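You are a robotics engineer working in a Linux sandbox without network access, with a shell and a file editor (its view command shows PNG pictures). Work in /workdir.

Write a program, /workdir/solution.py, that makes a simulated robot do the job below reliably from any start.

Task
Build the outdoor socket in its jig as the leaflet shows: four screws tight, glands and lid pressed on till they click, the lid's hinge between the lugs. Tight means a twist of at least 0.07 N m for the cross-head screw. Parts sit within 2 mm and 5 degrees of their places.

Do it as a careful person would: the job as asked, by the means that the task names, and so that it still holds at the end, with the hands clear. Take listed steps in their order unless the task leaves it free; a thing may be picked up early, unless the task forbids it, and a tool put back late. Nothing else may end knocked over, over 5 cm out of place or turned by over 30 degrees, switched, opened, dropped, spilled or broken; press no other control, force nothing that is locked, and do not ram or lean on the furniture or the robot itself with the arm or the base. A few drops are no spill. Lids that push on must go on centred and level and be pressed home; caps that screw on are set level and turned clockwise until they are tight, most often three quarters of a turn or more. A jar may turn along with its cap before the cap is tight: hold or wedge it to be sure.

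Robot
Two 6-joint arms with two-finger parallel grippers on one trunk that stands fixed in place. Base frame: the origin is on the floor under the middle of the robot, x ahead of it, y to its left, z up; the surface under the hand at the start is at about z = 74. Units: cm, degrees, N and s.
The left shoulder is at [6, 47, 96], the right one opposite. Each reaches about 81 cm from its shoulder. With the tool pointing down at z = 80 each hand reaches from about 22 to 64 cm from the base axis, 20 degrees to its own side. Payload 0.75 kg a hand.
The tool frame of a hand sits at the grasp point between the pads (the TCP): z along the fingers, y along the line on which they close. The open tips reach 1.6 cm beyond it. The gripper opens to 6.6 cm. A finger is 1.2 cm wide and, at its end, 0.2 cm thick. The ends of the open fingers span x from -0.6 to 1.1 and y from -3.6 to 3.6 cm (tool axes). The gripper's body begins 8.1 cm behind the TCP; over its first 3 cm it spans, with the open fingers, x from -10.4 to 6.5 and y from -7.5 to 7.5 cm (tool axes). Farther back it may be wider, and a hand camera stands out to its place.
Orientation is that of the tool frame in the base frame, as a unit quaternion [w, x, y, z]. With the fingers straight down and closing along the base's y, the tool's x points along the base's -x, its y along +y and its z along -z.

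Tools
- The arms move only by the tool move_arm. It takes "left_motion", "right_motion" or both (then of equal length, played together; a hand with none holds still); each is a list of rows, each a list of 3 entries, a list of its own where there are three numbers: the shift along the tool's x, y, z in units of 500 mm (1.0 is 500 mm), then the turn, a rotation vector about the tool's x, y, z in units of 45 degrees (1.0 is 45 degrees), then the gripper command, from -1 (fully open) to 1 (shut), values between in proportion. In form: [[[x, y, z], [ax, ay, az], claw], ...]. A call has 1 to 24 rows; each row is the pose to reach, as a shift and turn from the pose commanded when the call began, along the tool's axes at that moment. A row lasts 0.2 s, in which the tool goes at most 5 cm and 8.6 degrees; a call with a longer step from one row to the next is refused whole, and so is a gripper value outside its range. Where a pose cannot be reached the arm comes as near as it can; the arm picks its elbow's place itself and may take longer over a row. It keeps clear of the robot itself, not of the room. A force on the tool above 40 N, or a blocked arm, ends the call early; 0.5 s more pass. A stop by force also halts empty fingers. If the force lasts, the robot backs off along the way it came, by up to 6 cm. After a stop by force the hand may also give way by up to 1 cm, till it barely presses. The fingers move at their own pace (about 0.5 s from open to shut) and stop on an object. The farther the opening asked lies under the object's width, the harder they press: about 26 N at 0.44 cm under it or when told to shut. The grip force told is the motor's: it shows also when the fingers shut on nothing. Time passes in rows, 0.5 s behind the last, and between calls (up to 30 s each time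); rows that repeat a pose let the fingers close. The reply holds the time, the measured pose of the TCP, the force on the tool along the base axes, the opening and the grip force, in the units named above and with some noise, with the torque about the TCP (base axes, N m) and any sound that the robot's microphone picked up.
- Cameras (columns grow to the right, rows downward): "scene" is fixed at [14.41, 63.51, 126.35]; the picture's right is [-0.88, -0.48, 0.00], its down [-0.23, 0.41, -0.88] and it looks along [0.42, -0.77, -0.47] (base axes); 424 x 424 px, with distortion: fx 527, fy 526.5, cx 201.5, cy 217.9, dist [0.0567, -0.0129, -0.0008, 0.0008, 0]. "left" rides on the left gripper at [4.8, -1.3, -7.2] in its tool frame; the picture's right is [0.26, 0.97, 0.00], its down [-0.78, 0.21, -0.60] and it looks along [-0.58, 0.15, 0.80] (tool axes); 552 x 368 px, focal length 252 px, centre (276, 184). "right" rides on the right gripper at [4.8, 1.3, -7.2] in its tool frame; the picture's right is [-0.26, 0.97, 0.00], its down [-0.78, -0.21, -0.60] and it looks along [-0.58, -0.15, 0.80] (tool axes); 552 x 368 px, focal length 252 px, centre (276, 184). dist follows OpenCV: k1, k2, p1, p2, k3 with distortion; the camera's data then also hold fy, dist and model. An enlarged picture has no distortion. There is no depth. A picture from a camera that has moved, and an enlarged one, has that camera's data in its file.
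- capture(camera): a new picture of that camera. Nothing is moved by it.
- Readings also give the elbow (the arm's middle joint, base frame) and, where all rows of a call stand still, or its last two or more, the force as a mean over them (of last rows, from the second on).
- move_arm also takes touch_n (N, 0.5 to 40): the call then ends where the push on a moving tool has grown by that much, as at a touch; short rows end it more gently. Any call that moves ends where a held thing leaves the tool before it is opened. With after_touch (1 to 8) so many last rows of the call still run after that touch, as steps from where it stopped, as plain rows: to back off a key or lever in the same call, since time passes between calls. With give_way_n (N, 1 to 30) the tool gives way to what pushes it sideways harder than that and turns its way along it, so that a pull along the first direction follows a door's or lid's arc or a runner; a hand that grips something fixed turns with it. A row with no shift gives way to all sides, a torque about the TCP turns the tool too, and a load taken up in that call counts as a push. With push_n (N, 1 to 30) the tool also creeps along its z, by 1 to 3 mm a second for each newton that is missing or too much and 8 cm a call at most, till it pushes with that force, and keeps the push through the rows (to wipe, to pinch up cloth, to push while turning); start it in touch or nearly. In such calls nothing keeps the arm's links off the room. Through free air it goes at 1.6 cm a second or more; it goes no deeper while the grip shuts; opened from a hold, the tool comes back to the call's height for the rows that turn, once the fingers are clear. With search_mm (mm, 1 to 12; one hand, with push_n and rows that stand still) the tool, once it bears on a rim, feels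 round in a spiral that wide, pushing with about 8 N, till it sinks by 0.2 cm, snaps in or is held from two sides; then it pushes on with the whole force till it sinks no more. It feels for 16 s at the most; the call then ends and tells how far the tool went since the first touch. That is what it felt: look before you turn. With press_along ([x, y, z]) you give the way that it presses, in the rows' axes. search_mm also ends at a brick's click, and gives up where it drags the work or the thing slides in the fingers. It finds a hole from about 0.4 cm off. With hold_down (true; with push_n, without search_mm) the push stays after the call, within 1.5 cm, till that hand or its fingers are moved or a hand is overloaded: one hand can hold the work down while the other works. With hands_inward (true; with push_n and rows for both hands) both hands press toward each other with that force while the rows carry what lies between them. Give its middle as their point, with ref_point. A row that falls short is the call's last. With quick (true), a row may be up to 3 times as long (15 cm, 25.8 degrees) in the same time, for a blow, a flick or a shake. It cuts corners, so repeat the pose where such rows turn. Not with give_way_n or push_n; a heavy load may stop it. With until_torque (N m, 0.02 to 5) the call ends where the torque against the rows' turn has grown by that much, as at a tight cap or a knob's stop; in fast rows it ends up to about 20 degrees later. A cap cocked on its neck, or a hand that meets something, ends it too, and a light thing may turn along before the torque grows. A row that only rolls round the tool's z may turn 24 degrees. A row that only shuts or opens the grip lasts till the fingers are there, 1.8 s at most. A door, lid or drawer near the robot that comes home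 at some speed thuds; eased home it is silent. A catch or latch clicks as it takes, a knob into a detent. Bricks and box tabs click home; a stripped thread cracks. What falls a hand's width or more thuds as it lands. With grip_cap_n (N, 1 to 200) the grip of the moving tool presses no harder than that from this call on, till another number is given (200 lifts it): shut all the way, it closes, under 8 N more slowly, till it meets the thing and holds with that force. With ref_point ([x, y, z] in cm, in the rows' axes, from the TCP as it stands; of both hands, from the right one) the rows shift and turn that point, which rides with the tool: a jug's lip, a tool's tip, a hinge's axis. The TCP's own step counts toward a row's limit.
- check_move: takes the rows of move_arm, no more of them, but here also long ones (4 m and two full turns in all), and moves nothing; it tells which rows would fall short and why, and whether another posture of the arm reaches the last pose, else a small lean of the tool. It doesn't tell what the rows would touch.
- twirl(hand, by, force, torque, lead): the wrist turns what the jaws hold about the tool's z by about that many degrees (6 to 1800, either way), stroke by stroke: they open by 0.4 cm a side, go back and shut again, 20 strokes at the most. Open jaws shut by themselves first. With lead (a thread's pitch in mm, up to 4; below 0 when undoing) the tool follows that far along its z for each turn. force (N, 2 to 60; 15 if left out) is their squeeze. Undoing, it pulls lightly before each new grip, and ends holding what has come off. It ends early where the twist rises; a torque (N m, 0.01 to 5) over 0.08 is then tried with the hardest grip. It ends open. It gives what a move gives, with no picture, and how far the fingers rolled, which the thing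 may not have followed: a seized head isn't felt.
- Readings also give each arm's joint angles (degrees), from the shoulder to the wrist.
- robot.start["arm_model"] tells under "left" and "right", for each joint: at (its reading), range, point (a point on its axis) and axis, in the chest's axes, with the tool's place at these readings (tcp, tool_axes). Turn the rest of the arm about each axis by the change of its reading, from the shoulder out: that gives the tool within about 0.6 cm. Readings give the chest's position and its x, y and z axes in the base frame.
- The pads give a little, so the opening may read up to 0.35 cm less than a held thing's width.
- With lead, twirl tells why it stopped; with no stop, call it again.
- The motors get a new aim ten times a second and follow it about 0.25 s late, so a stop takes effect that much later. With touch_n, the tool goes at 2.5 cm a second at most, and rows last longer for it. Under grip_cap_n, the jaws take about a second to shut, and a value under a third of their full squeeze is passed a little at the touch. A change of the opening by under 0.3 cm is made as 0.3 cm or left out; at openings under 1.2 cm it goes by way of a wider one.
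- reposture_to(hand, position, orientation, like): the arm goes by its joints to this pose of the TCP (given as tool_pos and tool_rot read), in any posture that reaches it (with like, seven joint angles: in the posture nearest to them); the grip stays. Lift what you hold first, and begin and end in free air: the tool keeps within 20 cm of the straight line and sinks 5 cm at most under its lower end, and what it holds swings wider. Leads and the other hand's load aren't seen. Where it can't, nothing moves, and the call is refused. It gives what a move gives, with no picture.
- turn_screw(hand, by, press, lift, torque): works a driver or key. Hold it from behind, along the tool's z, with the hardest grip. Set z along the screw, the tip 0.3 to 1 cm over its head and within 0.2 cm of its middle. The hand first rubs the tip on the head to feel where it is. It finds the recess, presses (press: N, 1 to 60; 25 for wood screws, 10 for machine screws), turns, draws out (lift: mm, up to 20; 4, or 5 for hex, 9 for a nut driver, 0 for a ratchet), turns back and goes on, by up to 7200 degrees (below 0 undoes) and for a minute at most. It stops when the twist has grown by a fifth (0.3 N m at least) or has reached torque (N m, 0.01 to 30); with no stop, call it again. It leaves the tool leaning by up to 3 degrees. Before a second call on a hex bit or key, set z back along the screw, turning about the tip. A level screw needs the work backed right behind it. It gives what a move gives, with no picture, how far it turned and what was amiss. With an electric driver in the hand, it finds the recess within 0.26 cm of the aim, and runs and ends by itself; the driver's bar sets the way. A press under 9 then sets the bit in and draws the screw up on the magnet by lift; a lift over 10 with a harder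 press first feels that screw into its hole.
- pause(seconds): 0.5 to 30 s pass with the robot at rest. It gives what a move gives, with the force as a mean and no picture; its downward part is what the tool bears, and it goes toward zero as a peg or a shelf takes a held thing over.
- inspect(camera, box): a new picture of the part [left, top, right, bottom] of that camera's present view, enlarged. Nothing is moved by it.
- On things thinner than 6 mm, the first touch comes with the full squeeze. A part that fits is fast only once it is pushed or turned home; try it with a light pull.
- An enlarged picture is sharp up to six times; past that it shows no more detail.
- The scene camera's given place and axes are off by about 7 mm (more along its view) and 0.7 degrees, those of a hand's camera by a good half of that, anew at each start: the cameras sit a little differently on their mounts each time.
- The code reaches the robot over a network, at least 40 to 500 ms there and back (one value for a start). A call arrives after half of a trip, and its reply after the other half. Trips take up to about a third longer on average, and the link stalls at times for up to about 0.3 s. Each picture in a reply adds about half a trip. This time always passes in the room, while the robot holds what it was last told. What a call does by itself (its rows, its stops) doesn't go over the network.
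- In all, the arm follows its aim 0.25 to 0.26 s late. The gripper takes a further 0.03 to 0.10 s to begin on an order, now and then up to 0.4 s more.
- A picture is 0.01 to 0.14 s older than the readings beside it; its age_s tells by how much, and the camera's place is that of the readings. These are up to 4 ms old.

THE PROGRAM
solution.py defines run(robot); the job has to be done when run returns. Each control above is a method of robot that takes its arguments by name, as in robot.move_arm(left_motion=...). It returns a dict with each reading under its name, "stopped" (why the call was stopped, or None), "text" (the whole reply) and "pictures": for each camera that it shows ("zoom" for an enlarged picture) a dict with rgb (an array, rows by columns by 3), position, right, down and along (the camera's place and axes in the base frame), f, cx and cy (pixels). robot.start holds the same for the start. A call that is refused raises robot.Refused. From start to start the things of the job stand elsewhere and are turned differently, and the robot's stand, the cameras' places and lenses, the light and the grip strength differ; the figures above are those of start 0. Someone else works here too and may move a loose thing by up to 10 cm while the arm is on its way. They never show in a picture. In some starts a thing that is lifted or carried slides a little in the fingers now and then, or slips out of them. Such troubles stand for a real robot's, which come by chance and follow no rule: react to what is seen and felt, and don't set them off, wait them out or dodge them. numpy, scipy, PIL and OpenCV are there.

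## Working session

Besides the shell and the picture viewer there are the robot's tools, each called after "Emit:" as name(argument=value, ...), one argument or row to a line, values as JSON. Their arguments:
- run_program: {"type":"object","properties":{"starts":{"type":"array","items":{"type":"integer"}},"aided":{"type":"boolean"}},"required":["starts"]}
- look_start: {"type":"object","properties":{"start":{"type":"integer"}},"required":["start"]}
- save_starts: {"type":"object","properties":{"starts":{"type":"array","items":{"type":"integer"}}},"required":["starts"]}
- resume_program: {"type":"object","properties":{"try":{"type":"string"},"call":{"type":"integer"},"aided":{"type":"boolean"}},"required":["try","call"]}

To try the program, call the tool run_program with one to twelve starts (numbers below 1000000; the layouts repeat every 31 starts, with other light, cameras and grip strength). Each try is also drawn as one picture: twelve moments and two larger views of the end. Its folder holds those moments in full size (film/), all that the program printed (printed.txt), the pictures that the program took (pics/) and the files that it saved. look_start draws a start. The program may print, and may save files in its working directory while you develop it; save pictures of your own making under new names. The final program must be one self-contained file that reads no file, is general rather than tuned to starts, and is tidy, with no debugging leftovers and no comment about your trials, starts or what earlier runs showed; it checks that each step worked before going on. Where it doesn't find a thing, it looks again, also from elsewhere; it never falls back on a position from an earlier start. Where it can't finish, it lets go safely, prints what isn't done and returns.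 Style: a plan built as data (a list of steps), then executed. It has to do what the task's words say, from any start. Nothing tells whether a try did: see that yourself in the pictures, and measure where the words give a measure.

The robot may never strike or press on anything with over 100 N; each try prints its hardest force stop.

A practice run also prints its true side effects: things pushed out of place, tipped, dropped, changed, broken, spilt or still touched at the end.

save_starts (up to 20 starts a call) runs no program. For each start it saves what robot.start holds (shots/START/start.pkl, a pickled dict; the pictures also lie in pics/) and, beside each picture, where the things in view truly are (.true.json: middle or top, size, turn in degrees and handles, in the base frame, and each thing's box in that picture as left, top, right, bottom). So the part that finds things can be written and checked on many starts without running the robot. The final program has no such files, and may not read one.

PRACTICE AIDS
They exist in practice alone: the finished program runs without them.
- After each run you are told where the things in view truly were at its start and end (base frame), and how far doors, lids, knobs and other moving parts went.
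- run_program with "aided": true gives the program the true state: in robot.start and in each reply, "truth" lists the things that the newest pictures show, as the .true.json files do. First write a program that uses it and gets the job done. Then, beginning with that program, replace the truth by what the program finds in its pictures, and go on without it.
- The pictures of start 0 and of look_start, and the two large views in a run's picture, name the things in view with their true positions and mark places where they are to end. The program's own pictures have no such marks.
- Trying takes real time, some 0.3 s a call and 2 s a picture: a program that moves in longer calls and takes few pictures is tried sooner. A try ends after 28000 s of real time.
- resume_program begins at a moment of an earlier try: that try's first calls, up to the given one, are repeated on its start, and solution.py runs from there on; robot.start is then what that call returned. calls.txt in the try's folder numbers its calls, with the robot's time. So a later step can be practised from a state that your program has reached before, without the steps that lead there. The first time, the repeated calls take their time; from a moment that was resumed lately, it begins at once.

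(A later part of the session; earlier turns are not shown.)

```bash
cd /workdir; cat src/40_parts.py src/50_arm.py
```

```text
# ---------------------------------------------------------------- the things

HOLE = 2.29          # the screw holes lie this far off both axes
BOX_HEIGHT = 5.0
POCKET = 0.76        # height of the rim of the pocket in the box
FLANGE = 5.6         # height of the insert's flange over the plate
GLAND_HEIGHT = 1.92  # of the gland holes' middle in the box
BORE_DEPTH = 6.4     # how deep the driver's bit stands in the tool block
PLATE = 75.4         # height of the jig's plate
GLAND_PLACES = [(2.05, y, 0) for y in (-3.5, 3.72)]                  # on the stand
SCREW_PLACES = [(-2.19, y, 0.9) for y in (5.5, 1.9, -1.7, -5.3)]


def make_jig():
    inner, outer, leg, top = 3.075, 3.83, 1.905, 5.61
    solids = [Solid(bevelled(6.16, 6.16, TABLE - PLATE - 0.1, 0, 0.15), 'slate', 1)]
    section = [(inner, 0), (outer, 0), (outer, top), (inner + 0.24, top), (inner, top - 0.52)]
    for sx, sy in CORNERS:
        bolt = lathe([(0.465, 0), (0.38, 0.09), (0.14, 0.15)], 16, (sx * 5.14, sy * 5.14))
        wall = np.array([(a, b, z) for a, z in section for b in (leg, a)])
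        solids += [Solid(bolt, 'bright', 1), Solid(wall * (sx, sy, 1), 'steel'),
                   Solid(wall[:, [1, 0, 2]] * (sx, sy, 1), 'steel')]
    return Shape(solids)


def make_box():
    inner, outline = 2.705, rounded(3, 3, 0.55)
    solids, marks, mouth = [Solid(prism(outline, 0, 0.3), 'white', 1)], [], []
    wall = np.vstack([outline[outline[:, 0] >= np.abs(outline[:, 1]) - 1e-6], [(inner, inner), (inner, -inner)]])
    arc = ring(0.44, 16, (HOLE, HOLE))[12:7:-1]
    boss = np.vstack([[(inner, HOLE - 0.44)], arc, [(HOLE - 0.44, inner)]])
    for k in range(4):
        F = turned(Z * 90 * k)
        solids.append(Solid(apply(F, prism(wall, 0, BOX_HEIGHT)), 'white', 1))
        solids.append(Solid(apply(F, prism(np.vstack([boss, [(inner, inner)]]), 0, BOX_HEIGHT)), 'white', 0))
        marks.append(Mark(ring(0.2, 16, (HOLE, HOLE)), BOX_HEIGHT, 'hole', F))
        mouth.append(boss @ F[:2, :2].T)
    solids.append(Solid(prism(rounded(2.0, 1.11), 0, POCKET), 'white', 0))
    marks += [Mark(np.vstack(mouth), BOX_HEIGHT, 'hole')] + [Mark(rounded(*r), POCKET, 'plain') for r in ((2.0, 1.11), (1.74, 0.82))]
    for side in (-1, 1):
        F = pose(Z * GLAND_HEIGHT, rot(X * 90 * side))
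        marks += [Mark(ring(0.97, 24), 3, 'plain', F), Mark(ring(0.97, 24), -inner, 'plain', F)]
    return Shape(solids, marks)


def make_strip():
    marks = [Mark(ring(0.244, 16, (1.1 * i, 0.4 * j)), 1.43, 'brass') for i in (-1, 0, 1) for j in (-1, 1)]
    marks += [Mark(ring(0.22, 16, (1.1 * i, 0)), 0.81, 'brass', pose(Z * 0.6, rot(X * 90 * j)))
              for i in (-1, 0, 1) for j in (-1, 1)]
    return Shape([Solid(bevelled(1.7, 0.8, 0, 1.4, 0.12), 'white', 1)], marks)


def make_gasket():
    holes = [ring(2.6, 48)] + [ring(0.287, 16, (HOLE * sx, HOLE * sy)) for sx, sy in CORNERS]
    return Shape([Solid(prism(rounded(3, 3, 0.59), 0, 0.2), 'black', 1)],
                 [Mark(h, 0.2, 'black', depth=0.2, inside=False) for h in holes])


def make_insert():
    """Its origin lies on the underside of the flange."""
    solids = [Solid(prism(rounded(3, 3, 0.6), 0, 0.4), 'blue'), Solid(lathe([(2.31, 0.4), (2.31, 1.11)], 48), 'blue'),
              Solid(lathe([(2.15, -0.9), (2.52, -0.45), (2.52, 0)]), 'black', 1),
              Solid(lathe([(1.85, -2.9), (2.15, -1.85), (2.15, -0.9)], 12), 'black', 0)]
    solids += [Solid(bevelled(0.4, 0.16, 0.3, 1.5, 0.1, (2.8, 1.2 * s)), 'blue', 1) for s in (-1, 1)]
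    marks = [Mark(ring(0.24, 16, (HOLE * sx, HOLE * sy)), 0, 'blue', face, inside=False)
             for sx, sy in CORNERS for face in (pose(Z * 0.4), turned(X * 180))]
    marks += [Mark(rounded(0.42, 0.1, 0.09), 1.11, 'hole', flat(x, y, 0, yaw))
              for x, y, yaw in ((0.42, 0, 0), (-0.965, 0.815, 30), (-0.965, -0.815, -30))]
    marks += [Mark(ring(0.28, 16, at), 2.9, 'brass', turned(X * 180)) for at in ring(1.26, 3, phase=60)]
    return Shape(solids, marks)


def make_lid():
    return Shape([Solid(lathe([(2.65, 0), (2.65, 0.8), (2.605, 0.905), (2.5, 0.95)], 48), 'blue', 1),
                  Solid(bevelled(0.42, 0.91, 0.37, 1.15, 0.12, (2.72, 0)), 'blue', 1),
                  Solid(bevelled(0.6, 0.87, 0.3, 0.74, 0.05, (-2.58, 0)), 'blue', 1),
                  Solid(apply(pose((2.81, 0, 0.75), rot(X * 90)), prism(ring(0.11, 12), -1.43, 1.43)), 'steel', 1)])


def make_gland():
    """Its origin lies on its shoulder; the thread points down."""
    flange = np.vstack([ring(1.185, 6, phase=a) for a in (-9, 9)])
    return Shape([Solid(lathe([(1.15, 0.37), (1.15, 0.87), (0.99, 1.145), (0.745, 1.345), (0.41, 1.39)]), 'white', 1),
                  Solid(prism(flange, 0, 0.37), 'white', 1), Solid(lathe([(0.96, -0.88), (0.96, 0)], 24), 'white', 1)],
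                 [Mark(ring(0.36, 20), 1.39, 'plain'), Mark(ring(0.295, 20), 1.33, 'plain', depth=2.2)])


def make_screw():
    """Its origin lies on top of its head, whose side is a mirror and gives no outline."""
    return Shape([Solid(lathe([(0.46, -0.37), (0.46, -0.12), (0.366, 0)], 24), 'plain', 0),
                  Solid(lathe([(0.2, -1.98), (0.253, -1.93), (0.253, -0.37)], 24), 'bright', 1)],
                 [Mark(ring(0.366), 0, 'bright'), Mark(ring(0.285), 0, 'bright', inside=False)])


def make_lying_screw():
    """What shines of a screw that is seen from the side."""
    return Shape([Solid(lathe([(0.45, -0.37), (0.45, -0.12), (0.366, 0)], 24), 'bright', 1),
                  Solid(lathe([(0.17, -1.98), (0.215, -1.85), (0.215, -0.37)], 24), 'bright', 1)])


def make_driver():
    """Its origin is the tip of its bit."""
    solids = [Solid(bevelled(2.1, 2.06, 11.41, 22, 0.57), 'blue', 1),
              Solid(lathe([(0.7, 8.6), (1.49, 9.68), (1.49, 11.4)], 24), 'black', 1),
              Solid(bevelled(1.57, 0.394, 10.11, 11.0, 0.1, (-1.57, 0)), 'red', 1),
              Solid(lathe([(0.08, 0), (0.29, 0.72), (0.29, 2.1)], 24), 'black', 1),
              Solid(lathe([(0.34, 2.1), (0.34, 8.6)], 24), 'black', 1)]
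    return Shape(solids, [Mark(rounded(1.5, 3.09), 2.1, 'black', pose(Z * 15.9, rot(X * 90 * s))) for s in (-1, 1)])


def make_block():
    """The tool block with the hand driver in it, about the hole for the electric one."""
    handle = lathe([(1.0, 2.9), (1.48, 8.7), (1.5, 11.3), (1.1, 12.6)], 24, (0, -8.15))
    return Shape([Solid(prism(rounded(3.5, 9.5, 0, (0, -4.2)), -7, 0), 'wood', 0), Solid(handle, 'yellow', 1)],
                 [Mark(ring(0.55, 24), 0, 'hole')])


@functools.lru_cache(maxsize=8)
def make_fingers(opening):
    """The fingers in the tool's frame.  Only their straight front part gives an outline."""
    solids = []
    for s in (-1, 1):
        def section(back):
            return [(x, s * (opening / 2 + y), 1.6 - back) for x in (-0.11 - 0.36 * back, 0.86 + 0.205 * back)
                    for y in (0.1 * back, 0.23 + 0.432 * back)]
        root = [(x, s * (opening / 2 + y), z) for x, z in ((-2.7, -4.3), (2.9, -3.7), (2.9, -4.8), (2.1, -6.8), (-2.1, -6.8))
                for y in (0.6, 2.7)]
        solids += [Solid(section(0) + section(3.6), 'black', 1), Solid(section(3.5) + root, 'black', 0)]
    return Shape(solids)


JIG, BOX, STRIP, GASKET, INSERT, LID = make_jig(), make_box(), make_strip(), make_gasket(), make_insert(), make_lid()
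GLAND, SCREW, LYING_SCREW, DRIVER, BLOCK = make_gland(), make_screw(), make_lying_screw(), make_driver(), make_block()
BORE = Shape([Solid(prism(ring(0.55), -0.1, 0), 'wood', 0)], BLOCK.marks)
SCREW_HOLE = Shape([Solid(prism(ring(0.24), -0.1, 0), 'blue', 0)], [Mark(ring(0.24, 24), 0, 'blue', inside=False)])
STAND = Shape([Solid(prism(rounded(4.5, 8.5), -1.3, 0), 'brown', 1)])
REST = Shape([Solid(prism(rounded(4, 2), -1.3, -1.0), 'wood', 0)] +
             [Solid(prism(rounded(0.4, 1.9, 0, (x, 0)), -1.0, 0), 'wood', 0) for x in (-2.7, 2.7)])

# ---------------------------------------------------------------- the arms

class Trouble(Exception):
    """A step did not go as it should."""


class Slipped(Trouble):
    """What the hand held has left it."""


OPEN = 6.6
TIP = np.array([0.375, 0, 1.6])          # between the fingers' ends, in the tool's frame
TOOL_AXES = np.array([[0.0, 0, 1], [0, 1, 0], [-1, 0, 0]])
# Joints: heading, upper arm's pitch, elbow's bend, forearm's roll, wrist's pitch, wrist's roll.
JOINT_LOW = np.array([-170, -175, 5, -175, -100, -175.0])
JOINT_HIGH = np.array([170, -9.2, 140, 175, 121, 175.0])
MARGINS = np.array([1, 1, 3, 2, 1, 2])                       # how much room to its limits each needs
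EASY = np.array([0, -60, 60, 0, 60, 0.0])
FRICTION = np.array([0.35, 0.72, 0.5, 0.15, 0.2, 0.25])      # half of each joint's dead band
SAG = np.array([0, 0.65, -0.25, 0, 0.35, 0])                 # where each rests, from its aim
STIFFNESS = np.array([125.0, 440, 390, 100, 200, 60])        # N cm per degree
# How far the readings may be off: for each joint, for the shoulder's place, and for what is left over at the tool.
ERRORS = np.array([0.7, 0.6, 0.6, 2.0, 1.6, 2.5, 0.6, 0.6, 0.2, 0.06, 0.06, 0.06, 0.25, 0.25, 0.25])


def about(axis, angle):
    c, s = math.cos(math.radians(angle)), math.sin(math.radians(angle))
    return np.array([[[1, 0, 0], [0, c, -s], [0, s, c]], [[c, 0, s], [0, 1, 0], [-s, 0, c]],
                     [[c, -s, 0], [s, c, 0], [0, 0, 1]]][axis])


class Arm:
    """One arm, steered by its joints so that their friction and softness can be made up for.

    The hand truly lies a little off the pose that the motors read.  A Kalman filter learns the
    `errors` behind that from what its camera sees.
    """

    def __init__(self, robot, side):
        self.robot, self.side = robot, side
        self.sign = 1 if side == 'right' else -1
        model = robot.start['arm_model'][side]
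        points = np.array(model['point'])
        self.shoulder = points[1] + robot.start['chest position']
        self.upper, self.fore = norm(points[3] - points[1]), norm(points[5] - points[3])
        self.hand = norm(model['tcp'] - points[5])
        self.errors, self.covariance = np.zeros(len(ERRORS)), np.diag(ERRORS ** 2)
        self.held = self.grip = self.grasped = self.lifted = None
        self.heard = ''
        self.read(robot.start)
        self.lens = Picture(robot.start['pictures'][side])
        self.camera = inv(self.reading) @ self.lens.T
        self.aim, self.sighted, self.claw = self.q.copy(), self.q, -1.0
        self.sag, self.way = SAG.copy(), np.zeros(6)

    # ---- kinematics

    def read(self, reply):
        w, x, y, z = reply[self.side + '_tool_rot']
        self.reading = pose(reply[self.side + '_tool_pos'], Rotation.from_quat([x, y, z, w]).as_matrix())
        wrist = np.array(reply[self.side + '_joint angles'][4:]) * (self.sign, 1, self.sign)
        self.q = min(self.postures(self.reading), key=lambda q: np.abs(wrap(q[3:] - wrist)).sum())
        self.width = reply[self.side + '_grip_width']
        self.force = np.array(reply.get(self.side + '_mean force', reply[self.side + '_wrist_force']))

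    @property
    def T(self):
        return self.tool(self.q)

    def links(self, q):
        """The tool's pose as it would be read, and a point on each joint's axis with the axis."""
        base = about(2, q[0])
        elbow = self.shoulder + base @ about(1, q[1])[:, 0] * self.upper
        fore = base @ about(1, q[1] + q[2])
        wrist = elbow + fore[:, 0] * self.fore
        rolled = fore @ about(0, q[3])
        hand = rolled @ about(1, q[4]) @ about(0, q[5])
        points = np.array([self.shoulder, self.shoulder, elbow, wrist, wrist, wrist])
        axes = np.array([Z, base[:, 1], base[:, 1], fore[:, 0], rolled[:, 1], hand[:, 0]])
        return pose(wrist + hand[:, 0] * self.hand, hand @ TOOL_AXES), points, axes

    def true_links(self, q):
        T, points, axes = self.links(q + self.errors[:6])
        return pose(self.errors[6:9]) @ T @ twist(self.errors[9:]), points + self.errors[6:9], axes

    def tool(self, q):
        return self.true_links(q)[0]

    def postures(self, reading):
        """The two sets of joint angles that give a reading, whether the joints allow them or not."""
        x, y, z = reading[:3, 3] - reading[:3, 2] * self.hand - self.shoulder
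        c = (x * x + y * y + z * z - self.upper ** 2 - self.fore ** 2) / (2 * self.upper * self.fore)
        bend = math.acos(min(max(c, -1), 1))
        pitch = -math.atan2(z, math.hypot(x, y)) - math.atan2(
            self.fore * math.sin(bend), self.upper + self.fore * math.cos(bend))
        arm = [math.degrees(a) for a in (math.atan2(y, x), pitch, bend)]
        W = (about(2, arm[0]) @ about(1, arm[1] + arm[2])).T @ reading[:3, :3] @ TOOL_AXES.T
        a, b, c = np.degrees([math.atan2(W[1, 0], -W[2, 0]), math.acos(min(max(W[0, 0], -1), 1)),
                              math.atan2(W[0, 1], W[0, 2])])
        return np.array([arm + [a, b, c], arm + [wrap(a + 180), -b, wrap(c + 180)]])

    def true_postures(self, T):
        return self.postures(pose(-self.errors[6:9]) @ T @ twist(-self.errors[9:])) - self.errors[:6]

    def solve(self, T, near=EASY, spare=0.0):
        """Joint angles for a tool pose, the wrist as near to `near` as may be; None if there are none."""
        both = self.true_postures(T)
        return min(both[self.leeway(both) > spare], key=lambda q: np.abs(q - near)[3:] @ (1, 1, 0.3), default=None)

    def nearest(self, T, q):
        """Joint angles near q for a tool pose; the hand leans a little about its fingers' ends if it must.  None if that fails."""
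        def miss(p):
            return untwist(inv(T @ pose(TIP)) @ self.tool(p) @ pose(TIP)) * (1, 1, 1, 0.03, 0.03, 0.03)

        found = self.solve(T, q)
        if found is None or np.abs(found - q).max() > 40:
            low, high = JOINT_LOW + 0.2 * MARGINS, JOINT_HIGH - 0.2 * MARGINS
            found = least_squares(lambda p: np.r_[miss(p), 0.002 * (p - q)], np.clip(q, low + 0.01, high - 0.01), bounds=(low, high)).x
        return found if norm(miss(found)) < 0.3 else None

    def through(self, poses, spare=0.0):
        """Joint angles for tool poses that lie near each other, all with the wrist bent the same way; None if there are none."""
        def strain(way):
            return np.abs(way[0] - EASY)[3:] @ (1, 1, 0.3) + 100 * max(3 - self.leeway(way).min(), 0)

        ways = np.stack([self.true_postures(T) for T in poses], 1)
        good = (self.leeway(ways).min(1) > spare) & (np.abs(ways - ways[:, :1]).max((1, 2)) < 45)
        return min(ways[good], key=strain, default=None)

    @staticmethod
    def leeway(q):
        return (np.minimum(q - JOINT_LOW, JOINT_HIGH - q) / MARGINS).min(-1)

    def line(self, T, step=1.0, q=None):
        """Joint angles along the straight way to a pose."""
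        path = [self.q if q is None else q]
        start = self.tool(path[0])
        d = untwist(inv(start) @ T)
        count = int(np.ceil(max(norm(d[:3]) / step, norm(d[3:]) / (3 * step), 1e-3)))
        for k in range(1, count + 1):
            path.append(self.nearest(start @ twist(d * k / count), path[-1]))
            if path[-1] is None or np.abs(path[-1] - path[-2]).max() > 40:
                raise Trouble('the %s arm cannot go straight to where it should' % self.side)
        return path[1:]

    def give(self, q, force, point):
        """How far the joints yield to a force that the tool exerts at a point of its frame."""
        T, points, axes = self.links(q)
        return np.sum(axes * np.cross(apply(T, point) - points, force), 1) / STIFFNESS

    @staticmethod
    def apart(a, b):
        return np.abs(a - b) @ (1, 1, 0.6, 0.3, 0.3, 0.2)

    def off(self, T, point=TIP):
        """From where a point of the tool would be at pose T to where it is."""
        return apply(self.T, point) - apply(T, point)

    # ---- errors of the readings

    def slopes(self, frame, q):
        """How each error shifts and turns a frame that rides with the tool, in that frame's own axes."""
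        T, points, axes = self.true_links(q)
        turns = np.vstack([axes, np.zeros((6, 3)), T[:3, :3].T])
        shifts = np.radians(np.cross(turns, frame[:3, 3] - np.vstack([points, np.tile(T[:3, 3], (9, 1))])))
        shifts[6:12] = np.vstack([np.eye(3), T[:3, :3].T])
        return np.hstack([shifts @ frame[:3, :3], turns @ frame[:3, :3]]).T

    def doubt(self, frame, q=None):
        """Covariance of the pose in which the hand will find a frame of the room."""
        H = self.slopes(frame, self.q if q is None else q)
        return H @ self.covariance @ H.T

    def age(self):
        """What is left over at the tool holds only near the posture in which it was seen."""
        kept = np.r_[np.full(9, 0.99995), np.full(6, 0.85 * math.exp(-self.apart(self.q, self.sighted) / 40))]
        self.covariance = self.covariance * np.outer(kept, kept) + np.diag((1 - kept ** 2) * ERRORS ** 2)
        self.errors, self.sighted = self.errors * kept, self.q

    def forget(self):
        self.covariance = self.covariance + np.diag(0.05 * ERRORS ** 2)

    def correct(self, seen, noise, known, loose, limit=60):
        """Learns from a thing that is `seen` in the tool's frame and `known` in the room, each with its covariance.

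        Gives the thing's likeliest pose; None if the two differ by more than `limit` times their variance.
        """
        before, P = self.errors, self.covariance
        for _ in range(3):
            H = self.slopes(self.T @ seen, self.q)
            miss = untwist(inv(self.T @ seen) @ known) + H @ (self.errors - before)
            weight = inv(H @ P @ H.T + noise + loose)
            self.errors = before + P @ H.T @ weight @ miss
        print('    chi %.1f' % (miss @ weight @ miss), miss.round(2), np.sqrt(np.diag(noise)).round(2), self.errors[:9].round(1))  # DEV
        if miss @ weight @ miss > limit:
            self.errors = before
            return None
        self.covariance = P - P @ H.T @ weight @ H @ P
        return known @ twist(-loose @ weight @ miss)

    # ---- moves

    def rows(self, aims):
        start = inv(self.links(self.aim)[0])
        steps = [untwist(start @ self.links(q)[0]) for q in aims]
        for last, d in zip(steps, steps[1:]):
            d[3:] = min(d[3:], d[3:] - 360 * unit(d[3:]), key=lambda turn: norm(turn - last[3:]))
        return {self.side + '_motion': [[(d[:3] / 50).tolist(), (d[3:] / 45).tolist(), float(self.claw)]
                                        for d in steps]}

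    def allowed(self, path):
        """Whether the robot lets the arm along a path, which it is told most closely where the wrist is nearly straight."""
        length = np.cumsum([1 + 40 / (abs(q[4]) + 4) for q in path])
        marks = np.unique(np.searchsorted(length, np.linspace(0, length[-1], 25)[1:]))
        return 'short' not in self.robot.check_move(**self.rows([path[k] for k in marks]))['text']

    def send(self, aims, rest=1, **options):
        """Has the motors run through these joint angles.  Tells why they stopped early, if so."""
        path = [self.aim]
        for q in aims:
            for pieces in itertools.count(1):
                piece = [path[-1] + (q - path[-1]) * k / pieces for k in range(pieces + 1)]
                tools = [self.links(p)[0] for p in piece]
                steps = np.array([untwist(inv(a) @ b) for a, b in zip(tools, tools[1:])])
                if norm(steps[:, :3], axis=1).max() < 4.5 and norm(steps[:, 3:], axis=1).max() < 8:
                    break
            path += piece[1:]
        path = path[1:] + path[-1:] * rest
        for part in np.array_split(path, (len(path) + 23) // 24):
            reply = self.robot.move_arm(**self.rows(part), **options)
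            self.read(reply)
            self.aim = part[-1].copy()
            self.heard += reply['text']
            if reply['stopped']:
                self.aim = self.q.copy()
            if self.held and self.width < max(self.grasped - 0.6, self.grasped / 2):
                lost, self.held = self.held, None
                lost.T = self.T @ self.grip
                lost.lose(fallen=True)
                raise Slipped('the %s slipped out of the fingers' % lost.name)
            if reply['stopped']:
                return reply['stopped']
            if 'out of reach' in reply['text']:
                self.reset()
                raise Trouble('the %s arm fell short of a pose' % self.side)
        return None

    def reset(self):
        """Makes the pose that is commanded the one that is read."""
        x, y, z, w = Rotation.from_matrix(self.reading[:3, :3]).as_quat()
        self.aim = self.q.copy()
        with contextlib.suppress(self.robot.Refused):
            self.read(self.robot.reposture_to(hand=self.side, position=self.reading[:3, 3].tolist(),
                                              orientation=[w, x, y, z]))

    def follow(self, path, learn=0.6, rest=1, **options):
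        """Runs the joints along a path, each aimed ahead by its friction and its sag."""
        start, last, aims = self.q, self.q, []
        way = np.where(np.abs(path[-1] - start) > 0.05, np.sign(path[-1] - start), 0)
        for k, q in enumerate(path):
            moving = np.abs(q - last) > 0.25
            way = np.where(moving, np.sign(q - last), way)
            last = np.where(moving, q, last)
            aims += [p + way * FRICTION - self.sag for p in ([start, q] if k == 0 else [q])]
        stopped = self.send(aims, rest, **options)
        if not stopped:
            moved = np.abs(np.array(path) - start).max(0) > 0.3
            self.sag += learn * np.clip(self.q - path[-1], -1.5, 1.5) * moved
        self.way = way
        return stopped

    def go(self, T, step=1.0, **options):
        return self.follow(self.line(T, step), **options)

    def settle(self, T, way=-Z, point=TIP, within=0.08, depth=0.2, tries=6):
        """Comes to rest at T with every joint last turned as it will turn when going on along `way`.

        Tells whether a point of the tool got to `within` of its place across that way, and to `depth` along it.
        """
        q = self.line(T)[-1]
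        back = self.line(pose(-way * 0.7) @ T, q=q)[-1] - q
        back = np.where(back < 0, -1, 1) * np.maximum(np.abs(back), 0.4)
        for attempt in range(tries):
            lead = self.line(self.tool(q + back))
            stopped = self.follow(lead + [q + back * k for k in (1, 0.65, 0.35, 0.15, 0)], learn=max(0.8 / (1 + attempt / 2), 0.3), rest=2)
            if stopped:
                raise Trouble('the %s arm was stopped: %s' % (self.side, stopped))
            if self.near(T, way, point, within, depth):
                return True
        return False

    def near(self, T, way, point, within, depth):
        off = self.off(T, point)
        return norm(np.cross(off, way)) < within and abs(off @ way) < depth

    def feel(self, T, way, beyond, point=TIP, force=3.0, step=0.2):
        """Goes on along `way` to T and `beyond`, in steps, till it meets that force.  Gives how far short of T it is."""
        short, free = -self.off(T, point) @ way, self.force
        for left in np.arange(short - step, -beyond - step, -step):
            q = self.line(pose(-way * left) @ T)[-1]
            self.way = np.where(np.abs(q - self.q) > 0.5, np.sign(q - self.q), self.way)
            stopped = self.send([q + self.way * FRICTION - self.sag], rest=2)
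            short = -self.off(T, point) @ way
            print('   feel left %.2f short %.2f' % (left, short), self.off(T, point).round(2), (self.force - free).round(1))  # DEV
            if stopped or (free - self.force) @ way > force or short - left > 0.6 + force / 12:
                break
        return short

    def wriggle(self, T, way, point, strokes, depth, tries=1):
        """Bears on toward T, beyond what the tool touches, to one side after another.  Tells whether it got to `depth` of T.

        With several `tries` for a stroke, each is aimed farther by what friction has held the tool back.
        """
        lag = np.zeros(3)
        for stroke in strokes:
            for _ in range(tries):
                aim = pose(stroke + lag) @ T
                if self.solve(aim) is not None:
                    self.go(aim, learn=0, rest=2)
                off = self.off(T, point)
                print('   wriggle', np.round(stroke, 2), lag.round(2), off.round(2), self.force.round(1))  # DEV
                if -off @ way < depth:
                    return True
                miss = np.cross(way, np.cross(stroke - off, way))
                if tries > 1 and norm(miss) > 0.08:
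                    lag = np.clip(lag + np.clip(miss, -0.25, 0.25), -0.8, 0.8)
                else:
                    break
            lag = lag / 2
        return False

    def push(self, forces, point=TIP, T=None, rest=3):
        """Exerts these forces in turn at a point of the tool, which stays at T or where it is."""
        q = self.q if T is None else self.line(T)[-1]
        loads = [self.give(q, force, point) for force in forces]
        return self.send([q - self.sag + d + np.clip(2 * d, -0.7 * FRICTION, 0.7 * FRICTION) for d in loads], rest)

    def jaws(self, opening, squeeze=200):
        """Sets the opening; 0 shuts the fingers with at most that force."""
        self.claw = float(np.clip(1 - 2 * opening / OPEN, -1, 1))
        for _ in range(4):
            before = self.width
            self.send([self.aim], rest=4, grip_cap_n=squeeze)
            if abs(self.width - opening) < 0.15 or abs(self.width - before) < 0.05:
                break
```

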